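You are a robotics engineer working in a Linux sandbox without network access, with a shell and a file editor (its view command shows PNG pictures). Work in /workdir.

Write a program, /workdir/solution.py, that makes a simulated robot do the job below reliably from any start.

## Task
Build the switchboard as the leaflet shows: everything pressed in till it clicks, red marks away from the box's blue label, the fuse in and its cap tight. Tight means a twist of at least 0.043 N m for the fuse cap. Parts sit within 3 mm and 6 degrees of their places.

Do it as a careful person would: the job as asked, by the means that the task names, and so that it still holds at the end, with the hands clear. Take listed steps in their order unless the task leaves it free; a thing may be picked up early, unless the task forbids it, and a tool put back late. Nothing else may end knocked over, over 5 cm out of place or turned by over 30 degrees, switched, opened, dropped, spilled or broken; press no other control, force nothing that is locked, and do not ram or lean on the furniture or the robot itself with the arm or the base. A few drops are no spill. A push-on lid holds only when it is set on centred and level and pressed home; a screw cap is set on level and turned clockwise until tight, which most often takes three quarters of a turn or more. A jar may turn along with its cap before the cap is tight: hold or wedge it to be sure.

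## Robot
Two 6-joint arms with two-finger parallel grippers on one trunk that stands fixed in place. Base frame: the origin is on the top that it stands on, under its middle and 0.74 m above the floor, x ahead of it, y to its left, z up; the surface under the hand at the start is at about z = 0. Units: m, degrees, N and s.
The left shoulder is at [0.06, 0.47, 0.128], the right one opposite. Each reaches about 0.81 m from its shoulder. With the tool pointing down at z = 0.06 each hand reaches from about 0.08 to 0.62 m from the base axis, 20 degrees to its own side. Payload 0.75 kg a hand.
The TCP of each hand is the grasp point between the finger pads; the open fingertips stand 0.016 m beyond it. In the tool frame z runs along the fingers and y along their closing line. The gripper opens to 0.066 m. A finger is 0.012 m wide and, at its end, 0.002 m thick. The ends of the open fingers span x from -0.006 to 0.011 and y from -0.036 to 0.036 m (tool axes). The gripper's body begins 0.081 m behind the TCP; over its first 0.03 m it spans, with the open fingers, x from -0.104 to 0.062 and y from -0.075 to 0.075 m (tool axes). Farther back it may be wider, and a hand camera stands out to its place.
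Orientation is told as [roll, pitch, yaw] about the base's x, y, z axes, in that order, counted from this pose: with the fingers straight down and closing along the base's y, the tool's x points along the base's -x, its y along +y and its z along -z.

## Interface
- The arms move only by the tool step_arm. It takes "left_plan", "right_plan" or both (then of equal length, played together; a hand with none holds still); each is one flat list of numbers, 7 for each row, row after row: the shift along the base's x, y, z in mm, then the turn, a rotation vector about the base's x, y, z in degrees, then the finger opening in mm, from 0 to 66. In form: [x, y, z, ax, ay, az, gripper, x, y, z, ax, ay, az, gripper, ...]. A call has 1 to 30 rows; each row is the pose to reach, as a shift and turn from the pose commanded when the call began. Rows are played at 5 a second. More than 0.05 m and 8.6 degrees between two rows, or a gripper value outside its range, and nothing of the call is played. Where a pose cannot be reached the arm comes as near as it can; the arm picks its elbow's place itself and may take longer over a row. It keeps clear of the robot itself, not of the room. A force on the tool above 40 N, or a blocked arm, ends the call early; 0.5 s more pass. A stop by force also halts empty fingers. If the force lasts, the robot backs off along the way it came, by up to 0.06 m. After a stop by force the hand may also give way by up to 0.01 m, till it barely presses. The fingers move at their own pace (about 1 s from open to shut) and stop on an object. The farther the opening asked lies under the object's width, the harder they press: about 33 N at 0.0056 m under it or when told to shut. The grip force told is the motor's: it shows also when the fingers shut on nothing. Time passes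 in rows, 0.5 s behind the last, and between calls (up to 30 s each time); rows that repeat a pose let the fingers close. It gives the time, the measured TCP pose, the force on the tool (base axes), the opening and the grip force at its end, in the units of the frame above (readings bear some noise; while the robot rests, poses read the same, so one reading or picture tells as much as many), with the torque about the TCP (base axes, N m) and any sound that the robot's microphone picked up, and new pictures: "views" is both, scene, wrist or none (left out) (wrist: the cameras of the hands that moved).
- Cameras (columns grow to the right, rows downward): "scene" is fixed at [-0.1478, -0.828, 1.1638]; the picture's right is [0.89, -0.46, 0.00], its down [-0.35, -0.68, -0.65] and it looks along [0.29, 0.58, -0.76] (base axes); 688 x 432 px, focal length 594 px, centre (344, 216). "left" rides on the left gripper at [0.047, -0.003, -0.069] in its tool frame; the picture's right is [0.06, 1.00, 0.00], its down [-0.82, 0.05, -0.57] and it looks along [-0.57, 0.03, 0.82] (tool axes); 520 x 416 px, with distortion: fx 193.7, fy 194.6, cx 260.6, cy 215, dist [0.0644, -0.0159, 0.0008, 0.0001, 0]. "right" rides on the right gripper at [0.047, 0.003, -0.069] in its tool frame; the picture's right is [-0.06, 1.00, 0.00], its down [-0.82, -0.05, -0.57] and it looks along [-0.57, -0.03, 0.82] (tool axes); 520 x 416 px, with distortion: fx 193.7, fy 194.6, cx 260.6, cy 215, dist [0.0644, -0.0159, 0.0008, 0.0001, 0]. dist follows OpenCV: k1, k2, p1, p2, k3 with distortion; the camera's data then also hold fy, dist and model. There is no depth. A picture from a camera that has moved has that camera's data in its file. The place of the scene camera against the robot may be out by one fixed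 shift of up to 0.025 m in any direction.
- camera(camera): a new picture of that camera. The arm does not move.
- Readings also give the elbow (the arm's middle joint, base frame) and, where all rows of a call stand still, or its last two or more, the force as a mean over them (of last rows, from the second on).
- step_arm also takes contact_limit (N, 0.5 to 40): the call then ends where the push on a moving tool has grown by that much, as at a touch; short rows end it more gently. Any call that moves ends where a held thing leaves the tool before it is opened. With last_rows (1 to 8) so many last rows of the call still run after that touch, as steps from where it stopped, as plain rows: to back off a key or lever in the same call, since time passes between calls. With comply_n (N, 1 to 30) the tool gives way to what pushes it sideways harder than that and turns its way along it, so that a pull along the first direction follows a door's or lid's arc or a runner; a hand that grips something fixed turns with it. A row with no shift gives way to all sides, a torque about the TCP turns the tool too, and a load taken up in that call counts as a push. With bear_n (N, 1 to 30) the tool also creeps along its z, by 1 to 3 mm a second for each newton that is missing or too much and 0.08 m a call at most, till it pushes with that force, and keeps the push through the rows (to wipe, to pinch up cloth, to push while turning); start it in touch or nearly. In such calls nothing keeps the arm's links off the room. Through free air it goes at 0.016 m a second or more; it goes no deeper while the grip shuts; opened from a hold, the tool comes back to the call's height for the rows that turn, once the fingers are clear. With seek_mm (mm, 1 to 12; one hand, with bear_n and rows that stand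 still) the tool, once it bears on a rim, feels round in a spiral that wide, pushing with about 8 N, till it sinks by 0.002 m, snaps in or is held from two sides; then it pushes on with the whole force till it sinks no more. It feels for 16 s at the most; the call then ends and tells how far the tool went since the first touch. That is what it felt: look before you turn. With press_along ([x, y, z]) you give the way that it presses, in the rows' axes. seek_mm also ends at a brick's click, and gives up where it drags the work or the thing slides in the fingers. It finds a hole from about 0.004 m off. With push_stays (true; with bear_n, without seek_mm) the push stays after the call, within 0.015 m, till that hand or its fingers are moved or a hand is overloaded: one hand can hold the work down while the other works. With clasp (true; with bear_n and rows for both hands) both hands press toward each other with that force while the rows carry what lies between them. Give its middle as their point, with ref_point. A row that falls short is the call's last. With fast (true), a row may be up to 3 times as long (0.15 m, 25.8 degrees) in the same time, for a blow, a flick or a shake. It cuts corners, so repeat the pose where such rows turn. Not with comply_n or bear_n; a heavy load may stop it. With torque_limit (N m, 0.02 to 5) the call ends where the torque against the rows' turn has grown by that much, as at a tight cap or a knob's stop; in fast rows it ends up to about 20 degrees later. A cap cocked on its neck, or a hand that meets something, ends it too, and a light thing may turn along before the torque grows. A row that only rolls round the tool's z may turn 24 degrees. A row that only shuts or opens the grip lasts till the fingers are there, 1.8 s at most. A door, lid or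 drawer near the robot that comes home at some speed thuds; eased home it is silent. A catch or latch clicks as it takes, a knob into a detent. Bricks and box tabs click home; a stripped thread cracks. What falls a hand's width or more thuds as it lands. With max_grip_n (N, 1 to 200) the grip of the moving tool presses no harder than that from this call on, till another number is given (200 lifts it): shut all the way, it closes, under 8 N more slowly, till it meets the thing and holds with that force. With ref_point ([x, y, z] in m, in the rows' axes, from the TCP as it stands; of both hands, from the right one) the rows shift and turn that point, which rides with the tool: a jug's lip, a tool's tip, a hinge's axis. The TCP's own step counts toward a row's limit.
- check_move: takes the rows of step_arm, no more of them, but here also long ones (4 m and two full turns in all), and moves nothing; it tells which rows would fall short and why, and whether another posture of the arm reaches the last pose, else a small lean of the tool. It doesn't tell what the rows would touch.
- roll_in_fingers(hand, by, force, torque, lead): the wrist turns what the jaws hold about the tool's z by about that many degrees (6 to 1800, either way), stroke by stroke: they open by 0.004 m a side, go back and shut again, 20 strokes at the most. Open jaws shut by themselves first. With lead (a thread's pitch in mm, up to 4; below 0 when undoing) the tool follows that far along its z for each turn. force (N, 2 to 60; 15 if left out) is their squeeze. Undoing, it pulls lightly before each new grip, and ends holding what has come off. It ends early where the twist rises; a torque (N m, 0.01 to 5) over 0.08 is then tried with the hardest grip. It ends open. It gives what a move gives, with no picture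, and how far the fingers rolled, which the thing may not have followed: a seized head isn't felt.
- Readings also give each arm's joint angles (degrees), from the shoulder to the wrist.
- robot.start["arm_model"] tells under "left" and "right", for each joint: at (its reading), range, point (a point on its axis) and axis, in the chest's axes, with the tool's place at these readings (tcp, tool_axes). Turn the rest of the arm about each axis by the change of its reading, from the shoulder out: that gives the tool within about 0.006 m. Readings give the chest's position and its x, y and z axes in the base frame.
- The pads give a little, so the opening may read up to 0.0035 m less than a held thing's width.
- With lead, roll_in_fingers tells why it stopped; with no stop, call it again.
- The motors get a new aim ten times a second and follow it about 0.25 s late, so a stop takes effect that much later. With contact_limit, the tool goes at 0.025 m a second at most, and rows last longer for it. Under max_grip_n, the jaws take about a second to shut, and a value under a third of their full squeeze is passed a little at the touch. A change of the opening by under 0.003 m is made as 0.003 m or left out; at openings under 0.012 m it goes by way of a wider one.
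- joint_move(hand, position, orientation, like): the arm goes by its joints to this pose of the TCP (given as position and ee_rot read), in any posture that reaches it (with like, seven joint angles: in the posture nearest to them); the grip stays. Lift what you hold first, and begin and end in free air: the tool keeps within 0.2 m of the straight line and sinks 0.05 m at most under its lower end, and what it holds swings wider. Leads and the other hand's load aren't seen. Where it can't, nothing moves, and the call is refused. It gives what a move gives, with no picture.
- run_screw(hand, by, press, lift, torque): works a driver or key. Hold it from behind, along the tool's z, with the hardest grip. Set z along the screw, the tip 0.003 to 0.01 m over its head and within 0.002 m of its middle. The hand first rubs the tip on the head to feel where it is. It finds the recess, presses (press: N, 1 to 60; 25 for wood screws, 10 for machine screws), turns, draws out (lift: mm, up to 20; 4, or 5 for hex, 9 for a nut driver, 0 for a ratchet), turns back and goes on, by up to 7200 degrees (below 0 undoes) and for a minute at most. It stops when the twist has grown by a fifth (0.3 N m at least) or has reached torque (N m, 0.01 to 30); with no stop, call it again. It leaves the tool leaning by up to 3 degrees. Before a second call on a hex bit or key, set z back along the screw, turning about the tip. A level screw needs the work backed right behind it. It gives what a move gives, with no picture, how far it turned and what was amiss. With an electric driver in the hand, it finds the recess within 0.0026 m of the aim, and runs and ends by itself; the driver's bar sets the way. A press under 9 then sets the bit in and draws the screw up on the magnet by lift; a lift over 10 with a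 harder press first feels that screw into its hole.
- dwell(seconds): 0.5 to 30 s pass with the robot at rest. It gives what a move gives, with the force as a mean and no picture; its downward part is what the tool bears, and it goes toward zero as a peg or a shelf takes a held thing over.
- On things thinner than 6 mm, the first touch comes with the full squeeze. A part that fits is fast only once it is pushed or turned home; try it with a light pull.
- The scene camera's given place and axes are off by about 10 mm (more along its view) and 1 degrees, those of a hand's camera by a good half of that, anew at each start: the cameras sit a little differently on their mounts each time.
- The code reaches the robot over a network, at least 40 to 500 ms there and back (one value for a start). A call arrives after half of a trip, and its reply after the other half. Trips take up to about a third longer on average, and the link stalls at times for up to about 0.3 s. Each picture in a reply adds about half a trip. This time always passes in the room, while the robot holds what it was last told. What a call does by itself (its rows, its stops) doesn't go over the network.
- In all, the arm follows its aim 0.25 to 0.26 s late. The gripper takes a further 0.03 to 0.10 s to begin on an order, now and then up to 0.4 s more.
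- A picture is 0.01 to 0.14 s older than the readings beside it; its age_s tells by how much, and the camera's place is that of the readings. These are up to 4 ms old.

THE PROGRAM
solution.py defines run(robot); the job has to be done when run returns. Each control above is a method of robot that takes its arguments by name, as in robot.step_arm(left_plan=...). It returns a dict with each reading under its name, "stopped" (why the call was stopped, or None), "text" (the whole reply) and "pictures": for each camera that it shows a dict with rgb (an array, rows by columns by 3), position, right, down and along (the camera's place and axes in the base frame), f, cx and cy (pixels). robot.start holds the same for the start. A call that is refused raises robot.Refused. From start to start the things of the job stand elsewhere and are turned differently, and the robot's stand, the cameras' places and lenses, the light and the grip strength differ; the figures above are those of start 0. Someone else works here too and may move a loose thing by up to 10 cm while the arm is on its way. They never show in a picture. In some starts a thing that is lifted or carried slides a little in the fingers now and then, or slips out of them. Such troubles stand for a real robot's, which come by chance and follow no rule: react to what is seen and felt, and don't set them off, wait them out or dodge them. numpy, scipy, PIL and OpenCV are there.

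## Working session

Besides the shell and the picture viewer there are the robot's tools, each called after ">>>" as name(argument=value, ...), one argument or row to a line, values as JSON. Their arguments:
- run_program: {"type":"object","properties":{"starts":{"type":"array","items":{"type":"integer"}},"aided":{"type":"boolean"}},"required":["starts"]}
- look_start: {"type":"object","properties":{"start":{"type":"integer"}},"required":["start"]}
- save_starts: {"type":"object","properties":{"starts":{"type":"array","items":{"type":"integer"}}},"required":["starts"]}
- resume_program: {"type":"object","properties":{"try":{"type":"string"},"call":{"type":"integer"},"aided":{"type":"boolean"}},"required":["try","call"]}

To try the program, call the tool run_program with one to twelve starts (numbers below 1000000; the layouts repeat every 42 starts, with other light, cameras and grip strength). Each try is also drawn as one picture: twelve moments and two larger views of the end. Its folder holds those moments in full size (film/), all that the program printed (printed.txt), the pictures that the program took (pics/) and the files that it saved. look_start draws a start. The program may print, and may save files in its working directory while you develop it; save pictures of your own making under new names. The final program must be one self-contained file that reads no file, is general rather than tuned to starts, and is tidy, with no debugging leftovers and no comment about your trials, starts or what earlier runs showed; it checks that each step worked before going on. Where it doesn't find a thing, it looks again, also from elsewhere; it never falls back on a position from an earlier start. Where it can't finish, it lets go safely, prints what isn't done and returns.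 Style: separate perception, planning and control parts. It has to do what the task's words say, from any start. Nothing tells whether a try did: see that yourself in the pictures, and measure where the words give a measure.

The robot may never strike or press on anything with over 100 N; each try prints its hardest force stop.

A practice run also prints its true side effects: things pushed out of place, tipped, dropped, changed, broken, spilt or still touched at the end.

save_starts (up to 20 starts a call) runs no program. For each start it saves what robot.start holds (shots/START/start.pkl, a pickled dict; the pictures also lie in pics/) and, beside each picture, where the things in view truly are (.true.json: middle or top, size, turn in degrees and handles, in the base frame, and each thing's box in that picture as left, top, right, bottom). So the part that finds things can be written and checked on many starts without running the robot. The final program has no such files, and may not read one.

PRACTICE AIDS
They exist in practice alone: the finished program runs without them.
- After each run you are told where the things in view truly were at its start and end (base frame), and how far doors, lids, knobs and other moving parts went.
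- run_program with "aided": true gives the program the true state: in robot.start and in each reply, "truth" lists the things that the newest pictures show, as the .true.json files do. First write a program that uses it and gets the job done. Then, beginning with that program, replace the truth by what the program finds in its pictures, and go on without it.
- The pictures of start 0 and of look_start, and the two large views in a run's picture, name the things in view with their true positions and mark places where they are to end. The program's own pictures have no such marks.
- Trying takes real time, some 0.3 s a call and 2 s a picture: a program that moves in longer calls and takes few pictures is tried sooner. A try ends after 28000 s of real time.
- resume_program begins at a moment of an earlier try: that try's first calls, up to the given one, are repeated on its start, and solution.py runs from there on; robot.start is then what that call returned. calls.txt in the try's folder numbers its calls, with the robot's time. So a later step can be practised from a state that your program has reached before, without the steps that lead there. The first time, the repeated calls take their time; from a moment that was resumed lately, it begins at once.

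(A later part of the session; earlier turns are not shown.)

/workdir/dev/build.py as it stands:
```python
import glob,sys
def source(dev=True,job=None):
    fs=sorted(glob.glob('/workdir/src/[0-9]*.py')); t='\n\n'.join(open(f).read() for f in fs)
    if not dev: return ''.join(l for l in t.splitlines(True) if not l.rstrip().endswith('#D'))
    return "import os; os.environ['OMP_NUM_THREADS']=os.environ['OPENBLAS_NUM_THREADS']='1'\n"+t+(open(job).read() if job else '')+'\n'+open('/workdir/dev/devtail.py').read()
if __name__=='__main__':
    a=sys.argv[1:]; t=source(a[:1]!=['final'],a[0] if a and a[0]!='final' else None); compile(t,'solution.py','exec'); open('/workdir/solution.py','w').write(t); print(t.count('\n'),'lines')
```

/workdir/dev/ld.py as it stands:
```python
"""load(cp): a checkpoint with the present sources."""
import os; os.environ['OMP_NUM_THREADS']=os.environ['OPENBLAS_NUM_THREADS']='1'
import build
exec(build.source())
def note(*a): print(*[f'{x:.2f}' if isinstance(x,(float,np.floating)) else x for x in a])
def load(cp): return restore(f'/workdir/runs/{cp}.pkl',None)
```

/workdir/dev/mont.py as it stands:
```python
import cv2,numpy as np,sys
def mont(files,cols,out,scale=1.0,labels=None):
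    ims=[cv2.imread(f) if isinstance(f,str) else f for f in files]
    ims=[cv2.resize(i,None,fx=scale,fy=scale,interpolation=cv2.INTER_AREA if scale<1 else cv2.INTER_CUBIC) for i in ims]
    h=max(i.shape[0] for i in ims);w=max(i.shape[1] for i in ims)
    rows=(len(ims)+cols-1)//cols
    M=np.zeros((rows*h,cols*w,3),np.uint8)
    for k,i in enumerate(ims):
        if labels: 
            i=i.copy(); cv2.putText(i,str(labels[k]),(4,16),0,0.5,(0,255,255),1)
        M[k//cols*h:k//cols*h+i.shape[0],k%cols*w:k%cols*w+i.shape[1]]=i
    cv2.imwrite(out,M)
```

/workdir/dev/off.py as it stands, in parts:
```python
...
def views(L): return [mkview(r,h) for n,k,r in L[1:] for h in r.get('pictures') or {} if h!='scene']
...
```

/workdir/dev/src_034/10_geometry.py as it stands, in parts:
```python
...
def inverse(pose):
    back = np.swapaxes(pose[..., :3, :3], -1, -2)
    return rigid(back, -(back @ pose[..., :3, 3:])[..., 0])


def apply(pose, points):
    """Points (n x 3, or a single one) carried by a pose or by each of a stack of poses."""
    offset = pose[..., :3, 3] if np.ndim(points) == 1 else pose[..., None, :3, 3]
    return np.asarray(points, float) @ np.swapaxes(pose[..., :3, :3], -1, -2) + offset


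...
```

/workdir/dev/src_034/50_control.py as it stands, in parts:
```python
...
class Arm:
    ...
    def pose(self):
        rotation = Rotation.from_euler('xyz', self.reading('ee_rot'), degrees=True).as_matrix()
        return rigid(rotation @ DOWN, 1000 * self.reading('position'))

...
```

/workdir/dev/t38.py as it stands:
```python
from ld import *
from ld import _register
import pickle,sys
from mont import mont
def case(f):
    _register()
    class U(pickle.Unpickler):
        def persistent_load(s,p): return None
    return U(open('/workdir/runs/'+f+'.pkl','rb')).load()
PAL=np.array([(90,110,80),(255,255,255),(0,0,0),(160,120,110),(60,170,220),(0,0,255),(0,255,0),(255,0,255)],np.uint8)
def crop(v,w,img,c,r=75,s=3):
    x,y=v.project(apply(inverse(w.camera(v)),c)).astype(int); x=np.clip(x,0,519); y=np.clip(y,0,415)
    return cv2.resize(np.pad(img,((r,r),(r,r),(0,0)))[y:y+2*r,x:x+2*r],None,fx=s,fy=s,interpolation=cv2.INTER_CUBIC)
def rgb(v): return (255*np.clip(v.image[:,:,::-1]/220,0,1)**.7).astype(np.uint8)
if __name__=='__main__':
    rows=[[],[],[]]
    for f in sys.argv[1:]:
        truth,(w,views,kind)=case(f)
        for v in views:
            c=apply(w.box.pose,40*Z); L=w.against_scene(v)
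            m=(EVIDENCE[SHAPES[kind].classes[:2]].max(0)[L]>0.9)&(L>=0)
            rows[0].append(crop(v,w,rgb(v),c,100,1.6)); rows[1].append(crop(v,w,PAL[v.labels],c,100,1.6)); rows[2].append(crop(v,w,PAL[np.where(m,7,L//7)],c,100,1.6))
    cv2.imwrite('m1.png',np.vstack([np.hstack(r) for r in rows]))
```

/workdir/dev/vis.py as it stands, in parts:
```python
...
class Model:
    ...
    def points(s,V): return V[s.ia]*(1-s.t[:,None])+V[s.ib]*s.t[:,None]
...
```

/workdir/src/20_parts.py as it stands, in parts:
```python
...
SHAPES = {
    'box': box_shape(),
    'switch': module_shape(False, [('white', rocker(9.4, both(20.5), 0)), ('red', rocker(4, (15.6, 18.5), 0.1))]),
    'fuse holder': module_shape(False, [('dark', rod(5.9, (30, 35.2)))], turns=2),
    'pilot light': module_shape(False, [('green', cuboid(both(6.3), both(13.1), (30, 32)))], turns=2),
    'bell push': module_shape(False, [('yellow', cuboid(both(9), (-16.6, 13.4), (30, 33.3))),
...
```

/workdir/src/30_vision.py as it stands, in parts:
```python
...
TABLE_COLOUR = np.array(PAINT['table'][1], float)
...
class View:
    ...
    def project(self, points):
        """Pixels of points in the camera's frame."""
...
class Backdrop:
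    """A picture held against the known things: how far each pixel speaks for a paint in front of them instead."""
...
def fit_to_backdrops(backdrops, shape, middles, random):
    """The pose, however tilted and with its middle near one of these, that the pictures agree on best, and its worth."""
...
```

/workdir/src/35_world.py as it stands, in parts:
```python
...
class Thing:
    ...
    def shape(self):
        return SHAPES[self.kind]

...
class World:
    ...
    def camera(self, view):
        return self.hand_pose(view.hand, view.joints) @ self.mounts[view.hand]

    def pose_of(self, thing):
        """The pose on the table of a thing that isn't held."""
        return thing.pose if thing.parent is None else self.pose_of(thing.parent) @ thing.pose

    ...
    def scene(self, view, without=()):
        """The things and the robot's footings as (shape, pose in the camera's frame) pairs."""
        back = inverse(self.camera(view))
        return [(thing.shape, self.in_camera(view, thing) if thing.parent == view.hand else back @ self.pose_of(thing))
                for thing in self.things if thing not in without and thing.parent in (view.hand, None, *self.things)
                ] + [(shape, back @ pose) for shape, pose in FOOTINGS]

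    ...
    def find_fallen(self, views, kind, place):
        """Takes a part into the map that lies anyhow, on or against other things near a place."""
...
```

```bash
cd /workdir; cat src/40_planning*; cat dev/t39.py; cat dev/drop.sh; cat dev/x_drop.py
```

```text
# ======================================================================================================
# Planning
# ======================================================================================================

HOVER, JAW_ROOM = 40.0, 14.0
LEAFLET_SLOPE = 1.42


class Grips:
    """Ways to pinch a part: the tool's poses in the part's frame, the widths, and what speaks against each.

    A pinch is its middle, the closing line, the width, how far the tips reach past the middle, and its cost.
    """

    def __init__(self, pinches):
        poses, widths, costs = [], [], []
        for middle, closing, width, depth, cost in pinches:
            first = X if abs(closing[2]) > 0.9 else -Z
            for across in (closing, -closing):
                along = turn(np.arange(48)[:, None] * 7.5 * DEG * across) @ first
                if middle[2] < 15 and 38 < width < 39:
                    along = along[along[:, 2] > -0.1]
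                rotation = np.stack([np.cross(across, along), np.broadcast_to(across, along.shape), along], -1)
                poses += list(rigid(rotation, middle + depth * along) @ shift(-TIP))
                widths += [width] * len(along)
                costs += [cost] * len(along)
        self.poses, self.widths, self.costs = np.array(poses), np.array(widths), np.array(costs)


def module_pinches(kind):
    half, top = SHAPES[kind].high[0], min(SHAPES[kind].high[2], 34)
    pinches = [((0, 0, 26.5), Y, 45, 6, 0), ((0, 0, 26.5), X, 2 * half, 3.5, 1), ((0, 0, 11), Y, 38.2, 6, 2)]
    pinches += [((0, y, 26.5), X, 2 * half, 3.5, 5) for y in both(17)]
    if kind in WIDE:
        return pinches + [((x, 0, 26.5), Y, 45, 5, 5) for x in both(17)]
    return pinches + [((0, y, top / 2), Z, top, 5, 4 + abs(y) / 5) for y in (0, -14, 14)]


def round_pinches(height, width, depth, cost=0):
    return [((0, 0, height), turn(angle * DEG * Z) @ X, width, depth, cost) for angle in range(0, 180, 15)]


GRIPS = {kind: Grips(module_pinches(kind)) for kind in NARROW + WIDE}
GRIPS.update({
    'frame': Grips([((x, 0, height), Y, 58.6, depth, abs(x) / 20 + cost) for x in (0, -25, 25, -50, 50)
                    for height, depth, cost in ((5, 2.8, 0), (6, 1.5, 1))]),
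    'knob': Grips(round_pinches(9, 24.8, 4.5)), 'fuse cap': Grips(round_pinches(11, 18.3, 5)),
    'fuse': Grips(round_pinches(26, 6, 2) + [((0, 0, z), Y, 6, -2, 4) for z in (6, 26)])})
TURNING_GRIPS = Grips([((0, 0, 12), Y, 18.3, 5.5, 0)]).poses[np.r_[0:5, 44:48]]
TURNING_STEP = 8 * DEG

# Parts are pressed with the shut fingertips, a frame with a fingertip on each long rim.
TIP_POKES, RIM_POKES = Grips(round_pinches(0, 0, 0)), Grips([((0, 0, 0), Y, 51, 0, 0)])


def hand_outline():
    """Points on a hand, with how they spread as the jaws open, the room they want and the least they need."""
    points, spreads = [], []
    for back in (0, 5, 11, 19, 30, 44, 60, 78):
        for x in np.linspace(TIP_REAR[0] + EDGE_REAR[0] * back, TIP_FRONT[0] + EDGE_FRONT[0] * back, 2 + back // 25):
            for y in (0, JAW_ROOM / 2 + 2 + EDGE_FRONT[1] * back):
                points += [(x, side * y, TIP[2] - back) for side in both(1)]
                spreads += both(0.5)
    body = lattice(np.linspace(-104, 62, 9), np.linspace(-75, 75, 9), (-81, -115))
    rim = (np.abs(body[:, 0] + 21) > 82) | (np.abs(body[:, 1]) > 74)
    body = body[rim | ((body[:, 2] > -90) & (np.arange(len(body)) % 4 == 0))]
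    points = np.concatenate([points, body, lattice([64], (-22, 0, 22), [-57]), rod(45, (-150, -190, -230), sides=8)])
    spreads = np.pad(spreads, (0, len(points) - len(spreads)))
    back = np.minimum(TIP[2] - points[:, 2], 96)
    return points, spreads, 3.5 + 0.25 * back, 0.7 + 0.04 * back


OUTLINE, OUTLINE_SPREAD, ROOM_WANTED, ROOM_NEEDED = hand_outline()


def hand_points(poses, widths):
    """The outlines of hands at these poses, their jaws about things of these widths."""
    return apply(poses, OUTLINE) + (np.reshape(widths, (-1, 1)) * OUTLINE_SPREAD)[..., None] * poses[:, None, :3, 1]


def off_the_table(poses, widths, most=9):
    """Hand poses, raised as far as they need to be to keep clear of the table."""
    lack = (ROOM_NEEDED + 0.3 - hand_points(poses, widths)[..., 2]).max(1, initial=0)
    return shift(np.minimum(lack, most)[:, None] * Z) @ poses


class Relief:
    """How high the unknown things on the table may be, from the lines of sight that end on the bare table."""

    CELL, CORNER, SIZE = 8.0, np.array([-240.0, -840, 0]), (145, 211, 46)
    LEVELS = np.array([0, 8, 16, 28, 40, 56, 72, 96, 120, 152, 184, 224, 264, 304])

    def __init__(self):
        self.places = lattice(*[np.arange(count) for count in self.SIZE[:2]]) * self.CELL + self.CORNER[:2]
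        self.heights = np.full(len(self.places), 330.0)
        self.bare = np.zeros(len(self.places), bool)
        self.distances, self.sides = np.full(self.SIZE, 100.0), (-500, 500)

    def carve(self, view, camera):
        table = cv2.erode((view.labels == TABLE).astype(np.uint8), np.ones((4, 4), np.uint8)).astype(np.int8)
        near = norm(self.places - camera[:2, 3]) < 2.2 * camera[2, 3]
        for level in self.LEVELS[self.LEVELS < camera[2, 3] - 20]:
            cells = np.flatnonzero(near & (self.heights > level))
            points = np.c_[self.places[cells], np.full(len(cells), level)]
            steep = norm(points[:, :2] - camera[:2, 3]) < 3 * (camera[2, 3] - level)
            free = cells[steep & (view.label_at(apply(inverse(camera), points), table) == 1)]
            self.heights[free], self.bare[free] = level, self.bare[free] | (level == 0)

    def update(self, world):
        """Leaves out what is known by its shape, and what lies beside the table, and works out the distances."""
        flat, grid = np.pad(self.places, ((0, 0), (0, 1))), self.SIZE[:2]
        for thing in world.standing():
            pose = world.pose_of(thing)
            gaps = thing.shape.distance(apply(inverse(pose), flat + apply(pose, thing.shape.middle)[2] * Z))
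            self.heights[gaps < 20], self.bare[gaps < 8] = 0, True
        for middle, radius in FEET:
            self.heights[norm(self.places - middle) < radius + 25] = 0
        heights = ndimage.grey_opening(self.heights.reshape(grid), (2, 2))
        bare, ahead = ndimage.binary_opening(self.bare.reshape(grid)), self.places[:, 0].reshape(grid)
        covered = ~bare & (ndimage.uniform_filter1d(1.0 * bare, 15, axis=0, origin=-7) < 0.2) & (ahead > 400)
        foot = ndimage.median_filter(np.where(covered, ahead, np.inf).min(0), 5)
        heights = np.where(ahead >= foot, np.minimum(LEAFLET_SLOPE * (ahead - foot + self.CELL), 330), heights)
        sides = np.flatnonzero(bare.sum(0) > 25)
        self.sides = sides[[0, -1]] * self.CELL + self.CORNER[1]
        heights[:, :sides[0] + 3] = heights[:, sides[-1] - 2:] = heights[ahead < FEET[1][0][0]] = 0
        solid = np.arange(self.SIZE[2]) * self.CELL < heights[..., None]
        self.distances = ndimage.distance_transform_edt(~solid) * self.CELL

    def distance(self, points):
        cells = np.clip(np.rint((points - self.CORNER) / self.CELL).astype(int), 0, np.array(self.SIZE) - 1)
        return self.distances[cells[..., 0], cells[..., 1], cells[..., 2]]


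class Carry:
    """One carry of a part: with which hand and grip, and to where."""

    def __init__(self, hand, grip, width, target, final, cost):
        self.hand, self.grip, self.width, self.target, self.final, self.cost = hand, grip, width, target, final, cost


class Planner:
    """Chooses grips, places to set things down, viewpoints, and the ways between."""

    def __init__(self, world):
        self.world, self.relief = world, Relief()

    def gaps(self, points, without=(), horizon=30):
        """How far points are from the things and the robot's own posts, up to a horizon."""
        flat = points.reshape(-1, 3)
        gaps = np.minimum(self.relief.distance(flat), horizon)
        x, y, z = np.array(flat.T, np.float32)
        for middle, radius in POSTS:
            near = np.flatnonzero((x < middle[0] + radius + horizon) & (np.abs(y - middle[1]) < radius + horizon))
            gaps[near] = np.minimum(gaps[near], norm(flat[near, :2] - middle) - radius)
        low = np.flatnonzero(z < 80 + horizon)
        x, y, z = x[low], y[low], z[low]
        for shape, pose in FOOTINGS:
            near = low[(x < pose[0, 3] + shape.high[0] + horizon) & (np.abs(y - pose[1, 3]) < shape.high[1] + horizon)]
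            gaps[near] = np.minimum(gaps[near], shape.gap(flat[near] - pose[:3, 3]))
        for thing in self.world.standing():
            if thing not in without:
                pose = self.world.pose_of(thing)
                corners = apply(pose, thing.shape.corners)
                least, most = (corners.min(0) - horizon).tolist(), (corners.max(0) + horizon).tolist()
                near = low[(x > least[0]) & (x < most[0]) & (y > least[1]) & (y < most[1]) & (z < most[2])]
                gaps[near] = np.minimum(gaps[near], thing.shape.distance(apply(inverse(pose), flat[near])))
        return gaps.reshape(points.shape[:-1])

    def crowding(self, poses, widths, without=()):
        """For hand poses, how much room is lacking: 0 with all that is wanted, 1 with just what is needed."""
        points = hand_points(poses, widths)
        crowding = ((ROOM_WANTED - points[..., 2]) / (ROOM_WANTED - ROOM_NEEDED)).max(1, initial=0)
        fit = crowding <= 1
        lack = (ROOM_WANTED - self.gaps(points[fit], without)) / (ROOM_WANTED - ROOM_NEEDED)
        crowding[fit] = np.maximum(crowding[fit], lack.max(1, initial=0))
        return crowding

    def room_cost(self, poses, widths, without=()):
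        crowding = self.crowding(poses, widths, without)
        return np.where(crowding > 1, np.inf, 5 * crowding ** 2)

    def posture_cost(self, hand, poses):
        """Grows toward the end of the arm's reach, the joints' stops and the straight wrist."""
        joints = self.world.joints_for(hand, poses) / DEG
        spare = np.minimum(joints - JOINT_RANGE[:, 0] / DEG, JOINT_RANGE[:, 1] / DEG - joints).min(-1)
        lack = np.stack([(18 - spare) / 13, (50 - joints[..., 2]) / 26, (35 - joints[..., 4]) / 22]).clip(0)
        return np.where(lack.max(0) > 1, np.inf, 3 * (lack ** 2).sum(0))

    def in_the_open(self, place):
        """Whether a place is on our side of the table, and clear of everything tall."""
        return self.relief.sides[0] < place[1] < SHOULDER['left'][1] + 30 and self.relief.distance(place + 70 * Z) > 24

    def staging_places(self, thing):
        """Free spots on the table, spread over each arm's side and the ground that both can reach."""
        spots = lattice(np.arange(120, 521, 20), np.arange(-500, 501, 20), [12])
        room = np.min([self.gaps(spots, [thing], 90), *((spots[:, 1:2] - self.relief.sides) * (1, -1) - 40).T], 0)
        reach = np.array([norm(spots[:, :2] - SHOULDER[hand][:2]) for hand in HANDS])
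        chosen = []
        for wish, count in ((-np.maximum(reach.max(0) - 560, 0), 8), (-np.abs(reach[0] - 380) / 4, 6),
                            (-np.abs(reach[1] - 380) / 4, 6)):
            worth = np.where(room > 25, room + 0.6 * wish, -np.inf)
            for _ in range(count):
                for spot in chosen:
                    worth[norm(spots - spot) < 50] = -np.inf
                if np.isfinite(worth.max()):
                    chosen.append(spots[worth.argmax()])
        return chosen

    def staging_poses(self, thing):
        """Groups of poses to set a part down in: upright, or as it rests now, or on the way between."""
        rests = thing.shape.rests
        up = -thing.pose[2, :3] if thing.parent in HANDS else self.world.pose_of(thing)[2, :3]
        now = np.argmax([rest[2, :3] @ up for rest in rests])
        useful = {0, now, *((1, 2) if now == 5 or thing.parent in HANDS else (1,) if now == 2 and len(rests) == 3 else ())}
        useful &= set(range(len(rests)))
        if thing.kind == 'fuse':
            useful = [1]
        yaws = np.arange(0, 360, 30) * DEG
        return [planar(x, y, yaws) @ rests[k] for x, y, _ in self.staging_places(thing) for k in useful]

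    def next_carry(self, thing, goals, goal_costs, allowed, width=None, host=None):
        """The first of the cheapest series of carries that brings a part to one of the goals, or None.

        Without goals it is to stand upright anywhere. A held part, of this width, keeps its grip for now.
        """
        grips, held = GRIPS[thing.kind], thing.parent in HANDS
        tools, widths, grip_costs = grips.poses, grips.widths, grips.costs
        if held:
            tools, widths = np.concatenate([tools, [inverse(thing.pose)]]), np.r_[widths, width]
            grip_costs = np.r_[grip_costs, np.inf]
        groups = [np.eye(4)[None] if held else self.world.pose_of(thing)[None], np.reshape(goals, (-1, 4, 4))]
        groups += self.staging_poses(thing)
        places, group = np.concatenate(groups), np.repeat(np.arange(len(groups)), [len(g) for g in groups])
        lean = np.arccos(np.clip(-places[:, 2, :3] @ tools[:, :3, 2].T, -1, 1))
        level = np.abs(places[:, 2, :3] @ tools[:, :3, 1].T) < np.where(np.isfinite(grip_costs) & (group > 0)[:, None], 0.15, 0.6)
        place, tool = np.nonzero((lean < 56 * DEG) & level & (group >= held)[:, None])
        poses = places[place] @ tools[tool]
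        cost = np.full((len(places), 2, len(tools)), np.inf, np.float32)
        for side, hand in enumerate(HANDS):
            within = norm(poses[:, :3, 3] - HAND_LENGTH * poses[:, :3, 2] - SHOULDER[hand]) < 625
            cost[place[within], side, tool[within]] = (
                self.posture_cost(hand, shift(HOVER * Z) @ poses[within])
                + (lean[place, tool] / DEG / np.where(group[place] == 1, 13, 45))[within] ** 2)
        ends = np.full(len(places), np.inf)
        ends[group == 1] = goal_costs
        if not len(goals):
            ends[(group > 1) & (places[:, 2, 2] > 0.99)] = 0
        checked, asked = set(), set()
        while True:
            steps, total = self._cheapest_carries(cost, ends, grip_costs, HANDS.index(thing.parent) if held else None)
            if not steps:
                return None
            unchecked = {group[index] for index, _, _ in steps} - checked
            for number in unchecked:
                members = np.flatnonzero(group == number)
                index, tool = np.nonzero(np.isfinite(cost[members]).any(1))
                poses, as_held = places[members[index]] @ tools[tool], np.isinf(grip_costs[tool])
                poses[as_held] = off_the_table(poses[as_held], widths[tool][as_held])
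                cost[members[index], :, tool] += self.room_cost(poses, widths[tool], [thing, host])[:, None]
                if number > 1:
                    points = apply(places[members], thing.shape.points[::6])
                    room = self.gaps(points, [thing]).min(1)
                    cost[members] += np.where(room < 8, np.inf, (np.maximum(30 - room, 0) / 12) ** 2)[:, None, None]
            checked |= unchecked
            if unchecked:
                continue
            for index, side, tool in set(steps) - asked:
                asked.add((index, side, tool))
                if not allowed(HANDS[side], places[index] @ tools[tool], widths[tool]):
                    cost[index, side, tool] = np.inf
            if all(np.isfinite(cost[step]) for step in steps):
                index, side, tool = steps[0 if held else 1]
                note('  plan', thing.kind, total, [(HANDS[s][0], int(group[i]), int(lean[i, t] / DEG), round(float(cost[i, s, t]), 1)) for i, s, t in steps], len(checked), len(asked))  #D
                return Carry(HANDS[side], tools[tool], widths[tool], places[index], group[index] == 1, total)

    @staticmethod
    def _cheapest_carries(cost, ends, grip_costs, holder):
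        """The takings and settings down, as (place, hand, grip), of the best way from place 0 or from a hand."""
        stages, to_go = [], ends
        for _ in range(4):
            arrive = cost + to_go[:, None, None].astype(np.float32)
            onward = arrive.min(0)
            stages.append((to_go, arrive.argmin(0), onward + grip_costs + 6))
            better = np.minimum(ends, (cost + stages[-1][2].astype(np.float32)).min((1, 2)))
            if np.allclose(better, to_go):
                break
            to_go = better
        _, target, onward = stages[-1]
        if holder is None:
            steps, place, total = [], 0, (cost[0] + onward).min()
        else:
            place = target[holder, -1]
            steps, total = [(place, holder, cost.shape[2] - 1)], cost[place, holder, -1] + stages[-1][0][place]
            stages.pop()
        if not np.isfinite(total):
            return [], total
        for _, target, onward in stages[::-1]:
            if np.isinf(ends[place]):
                side, tool = np.unravel_index((cost[place] + onward).argmin(), onward.shape)
                steps += [(place, side, tool), (target[side, tool], side, tool)]
                place = target[side, tool]
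        return steps, total

    def laying_pose(self, thing, width):
        """Where the hand, pointing down, can let its load down on the table just as it hangs."""
        height = max(-apply(rigid(DOWN) @ thing.pose, thing.shape.corners)[:, 2].min(), TIP[2] + 2)
        yaws = np.arange(0, 360, 30) * DEG
        poses = np.concatenate([planar(x, y, yaws, height) for x, y, _ in self.staging_places(thing)]) @ rigid(DOWN)
        return poses[(self.posture_cost(thing.parent, shift(HOVER * Z) @ poses) + 9 * self.crowding(poses, width)).argmin()]

    def poke(self, thing, spot, hands):
        """The hand, pose and opening with which the fingertips bear best on a spot of a part in the box."""
        pokes = RIM_POKES if thing.kind == 'frame' else TIP_POKES
        poses, opening = self.world.pose_of(thing) @ shift(spot) @ pokes.poses[pokes.poses[:, 2, 2] < -0.7], pokes.widths[0]
        contents = [other for other in self.world.things if other.parent is self.world.box]
        cost = (angle_between(poses[:, :3, 2], -Z) / (12 * DEG)) ** 2 + self.room_cost(poses, opening - JAW_ROOM, contents)
        costs = np.array([cost + self.posture_cost(hand, shift(HOVER * Z) @ poses) + 2 * (hand != hands[0]) for hand in hands])
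        side, best = np.unravel_index(costs.argmin(), costs.shape)
        if np.isinf(costs.min()):
            raise Trouble(f'the {thing.kind} is out of reach for pressing')
        return hands[side], poses[best], opening

    def stroke(self, seat, grips, hands, without):
        """The hand, and its poses in a seat's frame, for a long and upright clockwise turn about the seat's axis."""
        spins, options = planar(0, 0, -np.arange(0, 2 * np.pi - 1e-6, TURNING_STEP)), []
        for hand, grip in itertools.product(hands, grips):
            poses = seat @ spins @ grip
            free = self.posture_cost(hand, shift(HOVER * Z) @ poses) + self.room_cost(poses, 18, without) < 7
            counts = [np.r_[np.roll(free, -first), False].argmin() for first in range(len(free))]
            if max(counts) > 1:
                cost = (angle_between(grip[:3, 2], -Z) / (10 * DEG)) ** 2 + 40 / (max(counts) - 1)
                options.append((cost, hand, np.roll(spins, -np.argmax(counts), 0)[:max(counts)] @ grip))
        if not options:
            raise Trouble('there is no room to turn the cap')
        return min(options, key=lambda option: option[0])[1:]

    def viewpoints(self, point, facing=Z, distances=(150, 200, 260), tried=(), hands=HANDS, without=()):
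        """Hands and poses from which a point is seen squarely to a face and unlike before, the best first."""
        azimuth, height, distance, aside = lattice(np.arange(0, 360, 15) * DEG, np.array([30, 42, 55, 70, 85]) * DEG,
                                                   distances, np.array([0, 15, 28]) * DEG).T
        toward = np.c_[np.cos(azimuth) * np.cos(height), np.sin(azimuth) * np.cos(height), np.sin(height)]
        right = np.c_[-np.sin(azimuth), np.cos(azimuth), 0 * azimuth]
        along = (turn(-aside[:, None] * right) @ -toward[..., None])[..., 0]
        cameras = rigid(np.stack([right, np.cross(along, right), along], -1), point + distance[:, None] * toward)
        cost = aside - 3 * np.log(np.maximum(toward @ facing - 0.15, 1e-4) * (150 / distance) ** 2)
        for before in tried:
            cost += 6 * np.maximum(1 - norm(cameras[:, :3, 3] - before) / 90, 0)
        scene = [(thing.shape, shift(-point) @ self.world.pose_of(thing)) for thing in self.world.standing() if thing not in without]
        cost += 8 * np.isfinite(render(scene, toward)[0])
        options = []
        for hand in hands:
            poses = cameras @ inverse(self.world.mounts[hand])
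            total = cost + self.posture_cost(hand, poses)
            best = np.argsort(total)[:300]
            total = total[best] + 2 * self.room_cost(shift(-15 * Z) @ poses[best], OPEN - JAW_ROOM)
            options += [(worth, hand, pose) for worth, pose in zip(total, poses[best]) if worth < 18]
        options.sort(key=lambda option: option[0])
        while options:
            _, hand, pose = options[0]
            yield hand, pose
            options = [option for option in options if option[1] != hand or norm(option[2][:3, 3] - pose[:3, 3]) > 45]

    def routes(self, hand, joints, goal, width, load=None):
        """Paths of joint angles to a pose, straight or over a higher or nearer way, the clearest first."""
        world, options = self.world, []
        start, end = world.hand_pose(hand, joints), world.joints_for(hand, goal)
        for height, reach in ((0, 700), (100, 595), (150, 590), (220, 570), (220, 440), (300, 540), (300, 420)):
            corners = [joints, end]
            if height:
                corners[1:1] = [within_range(world.joints_for(hand, raised(hand, pose, height, reach))) for pose in (start, goal)]
            path = np.concatenate([joint_steps(a, b) for a, b in zip(corners, corners[1:])])
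            poses = np.array([world.hand_pose(hand, angles) for angles in path])
            crowding = self.crowding(poses, width)
            low = apply(poses, TIP[None])
            if load is not None:
                low = apply(poses @ load.pose, load.shape.points[::10])
            gaps = np.minimum(self.gaps(low), low[..., 2]).min(1)
            crowding = np.maximum(crowding, (28 - gaps) / 22)
            options.append((len(path) / 30 + (crowding ** 2).sum() + 50 * np.maximum(crowding - 0.9, 0).sum(), path))
        note('  route', [round(float(o[0]), 1) for o in options]) if min(o[0] for o in options) > 5 else 0  #D
        options.sort(key=lambda option: option[0])
        return [path for cost, path in options if cost < 2 * options[0][0] + 25]


POSTS = [(FEET[0][0], 40)] + [(SHOULDER[hand][:2], 70) for hand in HANDS]


def raised(hand, pose, height, reach):
    """A pose lifted to a height, and drawn in till the wrist is within a reach of the shoulder."""
    pose = shift(max(height - pose[2, 3], 0) * Z) @ pose
    wrist = pose[:3, 3] - HAND_LENGTH * pose[:3, 2] - SHOULDER[hand]
    allowed = np.sqrt(max(reach ** 2 - wrist[2] ** 2, 200 ** 2))
    return shift(min(allowed / norm(wrist[:2]) - 1, 0) * wrist * (1, 1, 0)) @ pose


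def within_range(joints):
    return np.clip(joints, JOINT_RANGE[:, 0] + 5 * DEG, JOINT_RANGE[:, 1] - 5 * DEG)


def near_the_body(poses):
    return min((norm(poses[..., :2, 3] - middle) - radius).min() for middle, radius in POSTS) < 170


def joint_steps(first, last):
    count = int((np.abs(last - first) / (np.array([3, 3, 4, 7, 5, 7]) * DEG)).max()) + 1
    return first + (last - first) * np.arange(1, count + 1)[:, None] / count


def radial_pose(hand, azimuth, reach, height, lean=0):
    """The hand pointing down, its camera toward the shoulder. The azimuth counts toward the other arm."""
    return (shift(SHOULDER[hand] * (1, 1, 0)) @ planar(0, 0, -SIDE[hand] * azimuth * DEG)
            @ rigid(turn(-lean * DEG * Y) @ DOWN, (reach, 0, height)))


def survey_poses(hand, aside=0):
    outer = hand == 'right'
    for reach, height, lean, azimuths in ((200, 270, -20, (-25, 35, 95)[not outer:]), (300, 270, 0, (85, 50, 15, -20)[:3 + outer]),
                                          (410, 250, 0, (-25, 5, 40, 75)[not outer:]), (470, 240, 20, (62, 40, 17, -5)[:3 + outer])):
        for azimuth in azimuths:
            yield radial_pose(hand, azimuth + aside, reach, height, lean)
from t38 import *
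import time
import ld
ld.fallen_case=lambda *a:0
rows=[]
for f in sys.argv[1:]:
    f,_,k=f.partition(':')
    truth,(w,views,kind)=case(f)
    kind,place=kind if isinstance(kind,tuple) else (kind,w.box.pose[:3,3])
    kind=k or kind
    print(f,[(t['name'][:6],np.round(np.array(t['middle'])*1000).tolist(),t.get('turn')) for t in truth if 'middle' in t and kind.split()[-1] in t['name'] and np.hypot(*(np.array(t['middle'][:2])*1000-place[:2]))<160])
    t0=time.time(); ok=w.find_fallen(views,kind,place); print(ok,round(time.time()-t0,1),'s')
    row=[]
    for v in (views*2)[:4]:
        t=w.things[-1] if ok else w.box; c=apply(t.pose,t.shape.middle); r=45 if ok and kind!='frame' else 90; s=160/r
        img=crop(v,w,rgb(v),c,r,s); x0=np.clip(v.project(apply(inverse(w.camera(v)),c)).astype(int),0,(519,415))
        if ok:
            M=w.in_camera(v,t); vis=((t.shape.sides*(inverse(M)[:3,3]-t.shape.points)[:,None]).sum(-1)>0).any(1)
            for p in v.project(apply(M,t.shape.points[vis])): cv2.circle(img,tuple(int(x) for x in ((p-x0+r+.5)*s-.5)*8),7,(255,0,255),-1,cv2.LINE_AA,3)
        row.append(cv2.resize(img,(320,320)))
    if ok: print('  final',t.kind,c)
    rows.append(np.hstack(row))
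cv2.imwrite('m1.png',np.vstack(rows))
#!/bin/bash
cd /workdir; sed "s#CP#$1/cp_$2#; s#LEFT#$2#; s#SEED#$3#" dev/x_drop.py > /tmp/x_go.py; python dev/build.py /tmp/x_go.py; grep "CHECKPOINT $2 " runs/$1/notes.txt

_bring = Worker.bring
_rng = np.random.default_rng(SEED)
_dropped = set()
def bring(self, thing, host=None, *a):
    goal = _bring(self, thing, host, *a)
    if host is not None and STEP[0] not in _dropped:
        _dropped.add(STEP[0]); hand = self.busy; arm = self.arms[hand]
        now = self.where(hand) @ thing.pose; mid = apply(now, thing.shape.middle)
        spot = apply(self.world.box.pose, np.r_[_rng.uniform(-65, 65, 2), _rng.uniform(85, 110)])
        tilt = turn(_rng.normal(size=3) * (12, 12, 20) * DEG * (0.4 if thing.kind == 'frame' else 1))
        self.travel(hand, shift(spot) @ rigid(tilt) @ shift(-mid) @ self.where(hand))
        note('DROP', thing.kind, spot)
        arm.set_jaws(OPEN); arm.play([arm.command] * 4); self.rise(hand, 30); arm.set_jaws(0)
        self.check_load(hand)
    return goal
Worker.bring = bring
STEP = [0]
_persist = Job.persist
def persist(self, step):
    STEP[0] += 1
    return _persist(self, step)
Job.persist = persist
def run(robot):
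    job = restore('/workdir/runs/CP.pkl', robot)
    job.worker.troubles = Trouble, robot.Refused, np.linalg.LinAlgError
    for t in job.world.things: t.fallen = False
    job.work(list(job.steps())[-LEFT:])
```

```bash
cd /workdir; dev/e <<'E'
sub(S,"world.find_fallen([view for view in views if view], kind, self.planner.in_the_open)","world.find_fallen([view for view in views if view], kind, place)")
E
cat dev/t38.py; cat dev/devtail.py; cat dev/ld.py; ls runs/036_start164 | head -40
```

```text
from ld import *
from ld import _register
import pickle,sys
from mont import mont
def case(f):
    _register()
    class U(pickle.Unpickler):
        def persistent_load(s,p): return None
    return U(open('/workdir/runs/'+f+'.pkl','rb')).load()
PAL=np.array([(90,110,80),(255,255,255),(0,0,0),(160,120,110),(60,170,220),(0,0,255),(0,255,0),(255,0,255)],np.uint8)
def crop(v,w,img,c,r=75,s=3):
    x,y=v.project(apply(inverse(w.camera(v)),c)).astype(int); x=np.clip(x,0,519); y=np.clip(y,0,415)
    return cv2.resize(np.pad(img,((r,r),(r,r),(0,0)))[y:y+2*r,x:x+2*r],None,fx=s,fy=s,interpolation=cv2.INTER_CUBIC)
def rgb(v): return (255*np.clip(v.image[:,:,::-1]/220,0,1)**.7).astype(np.uint8)
if __name__=='__main__':
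    rows=[[],[],[]]
    for f in sys.argv[1:]:
        truth,(w,views,kind)=case(f)
        for v in views:
            c=apply(w.box.pose,40*Z); L=w.against_scene(v)
            m=(EVIDENCE[SHAPES[kind].classes[:2]].max(0)[L]>0.9)&(L>=0)
            rows[0].append(crop(v,w,rgb(v),c,100,1.6)); rows[1].append(crop(v,w,PAL[v.labels],c,100,1.6)); rows[2].append(crop(v,w,PAL[np.where(m,7,L//7)],c,100,1.6))
    cv2.imwrite('m1.png',np.vstack([np.hstack(r) for r in rows]))
# ---------------- development only ----------------
import pickle, time as _time, os as _os, traceback as _tb
np.set_printoptions(suppress=True, linewidth=200, precision=2)
cv2.setNumThreads(1)
_LOG = []
_T0 = _time.process_time()
def note(*a):
    with open('notes.txt', 'a') as f: print(f'[{DEV.n} p{DEV.pics}]', *[f'{x:.2f}' if isinstance(x, (float, np.floating)) else x for x in a], file=f)
def extra(r):
    return ' | '.join(l for l in r['text'].split('\n') if not l.startswith(('left_', 'right_', 'chest', 'time_s', 'left joints', 'right joints')))[:400]
class DEV:
    n = 0; pics = 0; truth = []
class Tap:
    def __init__(s, robot):
        s._r = robot; s.start = robot.start; s.Refused = robot.Refused; DEV.truth = robot.start.get('truth', [])
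        _LOG.append(('start', {}, s._slim(robot.start)))
    def _slim(s, r):
        r = dict(r)
        if r.get('pictures'): r['pictures'] = {k: {**v, 'rgb': cv2.imencode('.png', np.ascontiguousarray(v['rgb']), [cv2.IMWRITE_PNG_COMPRESSION, 1])[1]} for k, v in r['pictures'].items()}
        return r
    def __getattr__(s, name):
        def call(**kw):
            r = getattr(s._r, name)(**kw); DEV.n += 1; DEV.pics += len(r.get('pictures') or {})
            if 'truth' in r and r.get('pictures'): DEV.truth = r['truth']
            _LOG.append((name, kw, s._slim(r))); return r
        return call
import sys as _sys, types as _types
def mm(T): return untwist(T)/[1,1,1,DEG,DEG,DEG]
def _register():
    m = _types.ModuleType('solmod'); _sys.modules['solmod'] = m
    for k, v in list(globals().items()):
        if isinstance(v, type) and v.__module__ in (__name__, 'solmod', 'builtins') and k[0].isupper():
            try: v.__module__ = 'solmod'; setattr(m, k, v)
            except TypeError: pass
class _P(pickle.Pickler):
    def persistent_id(s, o): return 'robot' if isinstance(o, Tap) else 'view' if isinstance(o, View) else None
def checkpoint(name, state):
    state.worker.troubles, keep = None, state.worker.troubles
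    try: _checkpoint(name, state)
    finally: state.worker.troubles = keep
def _checkpoint(name, state):
    _register(); note('CHECKPOINT', name, 'call', DEV.n)
    with open(f'cp_{name}.pkl', 'wb') as f: _P(f).dump((DEV.n, state))
def restore(path, robot):
    _register()
    class U(pickle.Unpickler):
        def persistent_load(s, p): return robot if p == 'robot' else None
    DEV.n, state = U(open(path, 'rb')).load(); return state
_run = run
def run(robot):
    try: _run(Tap(robot))
    except Exception: note('CRASH', _tb.format_exc()); print(_tb.format_exc()[-900:])
    finally:
        note('cpu', _time.process_time() - _T0); pickle.dump(_LOG, open('log.pkl', 'wb'))
VERBOSE = False
def fallen_case(world, views, kind):
    _register()
    class P(pickle.Pickler):
        def persistent_id(s, o): return 'view' if isinstance(o, View) and not any(o is v for v in views) else None
    with open(f'fallen_{DEV.n}.pkl', 'wb') as f: P(f).dump((DEV.truth, (world, views, kind)))
"""load(cp): a checkpoint with the present sources."""
import os; os.environ['OMP_NUM_THREADS']=os.environ['OPENBLAS_NUM_THREADS']='1'
import build
exec(build.source())
def note(*a): print(*[f'{x:.2f}' if isinstance(x,(float,np.floating)) else x for x in a])
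def load(cp): return restore(f'/workdir/runs/{cp}.pkl',None)
calls.txt
cp_12.pkl
cp_13.pkl
fallen_144.pkl
fallen_154.pkl
fallen_157.pkl
fallen_164.pkl
fallen_172.pkl
fallen_178.pkl
fallen_186.pkl
fallen_190.pkl
fallen_194.pkl
fallen_199.pkl
fallen_278.pkl
fallen_295.pkl
fallen_309.pkl
fallen_325.pkl
fallen_338.pkl
fallen_352.pkl
fallen_368.pkl
fallen_393.pkl
fallen_470.pkl
fallen_479.pkl
fallen_486.pkl
fallen_490.pkl
fallen_496.pkl
fallen_508.pkl
fallen_512.pkl
fallen_517.pkl
fallen_525.pkl
fallen_530.pkl
fallen_608.pkl
fallen_618.pkl
fallen_633.pkl
fallen_656.pkl
fallen_672.pkl
fallen_681.pkl
fallen_693.pkl
fallen_797.pkl
fallen_852.pkl
```

```bash
cd /workdir/dev; cat > t40.py <<'E'
from t38 import *
rows=[]
for f in sys.argv[1:]:
    truth,(w,views,kind)=case(f)
    print(f,kind,len(views),[ (round(w.camera(v)[0,3]),round(w.camera(v)[1,3]),round(w.camera(v)[2,3])) for v in views], w.box.pose[:3,3])
    print([(t) for t in truth if 'switch' in t['name']][:3])
    rows.append(np.hstack([cv2.resize(crop(v,w,rgb(v),np.array([463,-60,45.]),60,3),(360,360)) for v in (views*3)[:3]]))
cv2.imwrite('m1.png',np.vstack(rows))
E
python t40.py 036_start164/fallen_{797,852} 2>&1 | cut -c1-900
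```

```text
036_start164/fallen_797 socket 3 [(393, -47, 239), (437, -131, 227), (434, 27, 226)] [441.43   4.41   0.01]
[{'name': 'switchboard box', 'centre': [0.442, -0.002, 0.02], 'size': [0.176, 0.156, 0.04], 'yaw': -111.0, 'tilt': 0, 'foot_top_z': [0.0, 0.04]}, {'name': 'switch module', 'centre': [0.498, 0.037, 0.035], 'size': [0.022, 0.045, 0.035], 'yaw': -111.0, 'tilt': 0, 'foot_top_z': [0.018, 0.053]}, {'name': 'switch module', 'centre': [0.462, -0.059, 0.045], 'size': [0.022, 0.045, 0.035], 'yaw': 69.0, 'tilt': 143, 'foot_top_z': [0.017, 0.072]}]
036_start164/fallen_852 switch 3 [(378, -89, 240), (417, -178, 227), (264, -63, 197)] [441.81   4.14   0.01]
[{'name': 'switchboard box', 'centre': [0.442, -0.002, 0.02], 'size': [0.176, 0.156, 0.04], 'yaw': -111.0, 'tilt': 0, 'foot_top_z': [0.0, 0.04]}, {'name': 'switch module', 'centre': [0.499, 0.036, 0.035], 'size': [0.022, 0.045, 0.035], 'yaw': -111.0, 'tilt': 0, 'foot_top_z': [0.018, 0.053]}, {'name': 'switch module', 'centre': [0.463, -0.06, 0.045], 'size': [0.022, 0.045, 0.035], 'yaw': 69.0, 'tilt': 141, 'foot_top_z': [0.017, 0.072]}]
```

View /workdir/dev/m1.png

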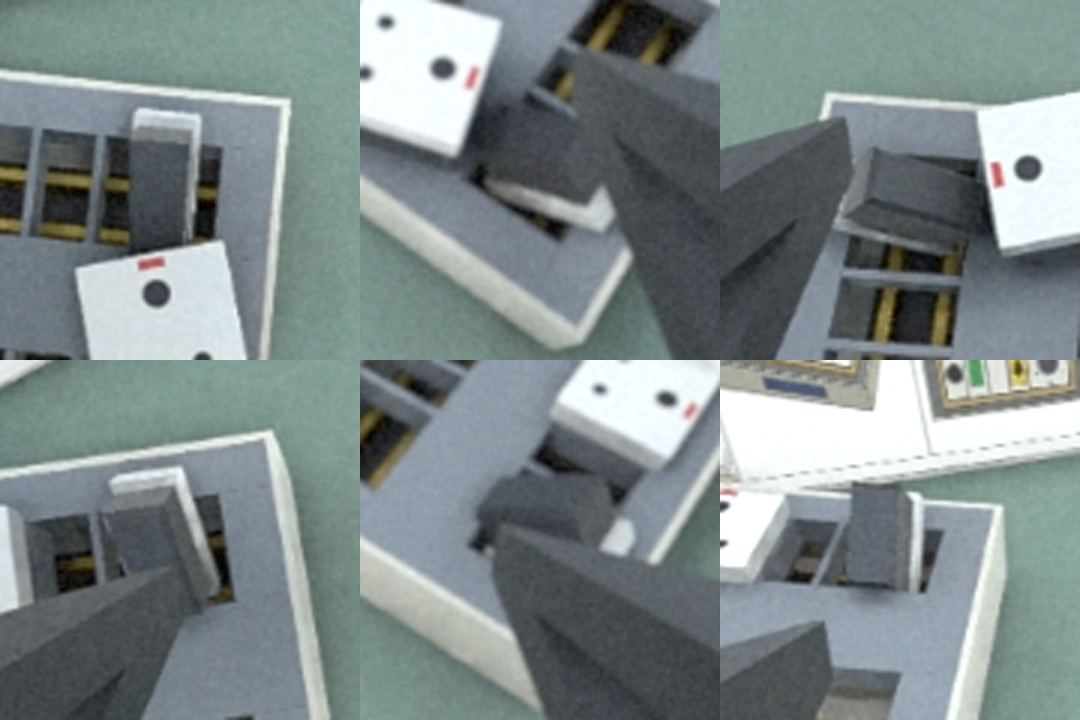

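```bash
cd /workdir/dev; cat > t41.py <<'E'
from t38 import *
import ld,time
def show(views,w,shape,pose,r=45):
    row=[]
    for v in (views*2)[:4]:
        c=apply(pose,shape.middle); s=160/r
        img=crop(v,w,rgb(v),c,r,s); x0=np.clip(v.project(apply(inverse(w.camera(v)),c)).astype(int),0,(519,415))
        M=inverse(w.camera(v))@pose; vis=((shape.sides*(inverse(M)[:3,3]-shape.points)[:,None]).sum(-1)>0).any(1)
        for p in v.project(apply(M,shape.points[vis])): cv2.circle(img,tuple(int(x) for x in ((p-x0+r+.5)*s-.5)*8),7,(255,0,255),-1,cv2.LINE_AA,3)
        row.append(cv2.resize(img,(300,300)))
    return np.hstack(row)
if __name__=='__main__':
  rows=[]
  for f in sys.argv[1:]:
    truth,(w,views,kind)=case(f)
    b=[t for t in truth if 'box' in t['name']][0]
    t=[t for t in truth if 'switch m' in t['name'] and t['tilt']>90][0]
    c=(np.array(t['centre'])-b['centre'])*1000+apply(w.box.pose,20*Z)
    rng=np.random.default_rng(0)
    bd=[Backdrop(v,w.camera(v),w.scene(v)) for v in views]
    pose,worth=fit_to_backdrops(bd,SHAPES['switch'],c+rng.normal(size=(20000,3))*1.5,rng)
    print(f,c,worth,apply(pose,SHAPES['switch'].middle),np.degrees(np.arccos(pose[2,2])),[t.kind for t in w.things if np.hypot(*(w.pose_of(t)[:2,3]-c[:2]))<90])
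    rows.append(show(views,w,SHAPES['switch'],pose))
  cv2.imwrite('m1.png',np.vstack(rows))
E
python t41.py 036_start164/fallen_{144,154,852} 2>&1 | cut -c1-300
```

```text
036_start164/fallen_144 [460.68 -53.94  44.99] 0.08979726703512464 [470.26 -55.47  37.77] 103.17279943648218 ['box']
036_start164/fallen_154 [460.53 -53.9   44.99] 0.07492967876542492 [460.38 -50.03  43.63] 116.37484429930855 ['box']
036_start164/fallen_852 [462.82 -53.86  45.01] 0.33415056296157025 [472.65 -50.01  35.48] 105.16846088327112 ['box', 'socket']
```

View /workdir/dev/m1.png

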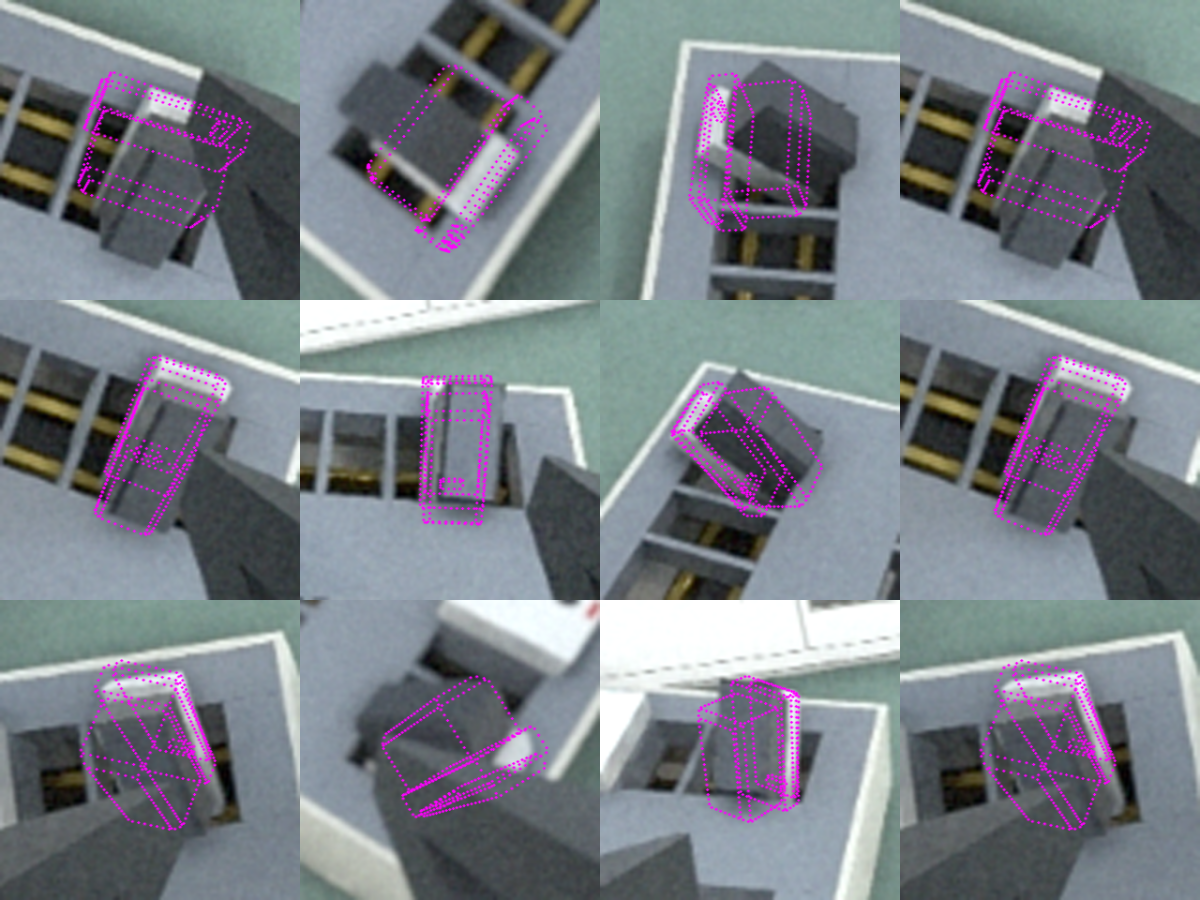

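```bash
cd /workdir/dev; cat > t42.py <<'E'
from t38 import *
truth,(w,views,kind)=case('036_start164/fallen_154')
c=np.array([460.5,-54,45.])
rows=[[],[],[],[]]
for v in views[:3]:
    F=np.log(cv2.GaussianBlur(v.image,(0,0),0.7)/TABLE_COLOUR.astype(np.float32))
    light=F.mean(2); rosy=F[...,0]-F[...,1]; bl=F[...,2]-F[...,1]
    cm=lambda a,lo,hi: cv2.applyColorMap((np.clip((a-lo)/(hi-lo),0,1)*255).astype(np.uint8),cv2.COLORMAP_TURBO)
    for r,img in zip(rows,(PAL[v.labels],cm(light,-2,1),cm(rosy,-.1,.5),cm(bl,-.2,.4))): r.append(crop(v,w,img,c,50,2.6))
cv2.imwrite('m1.png',np.hstack([np.vstack(r) for r in rows]))
E
python t42.py
```

```text
(no output)
```

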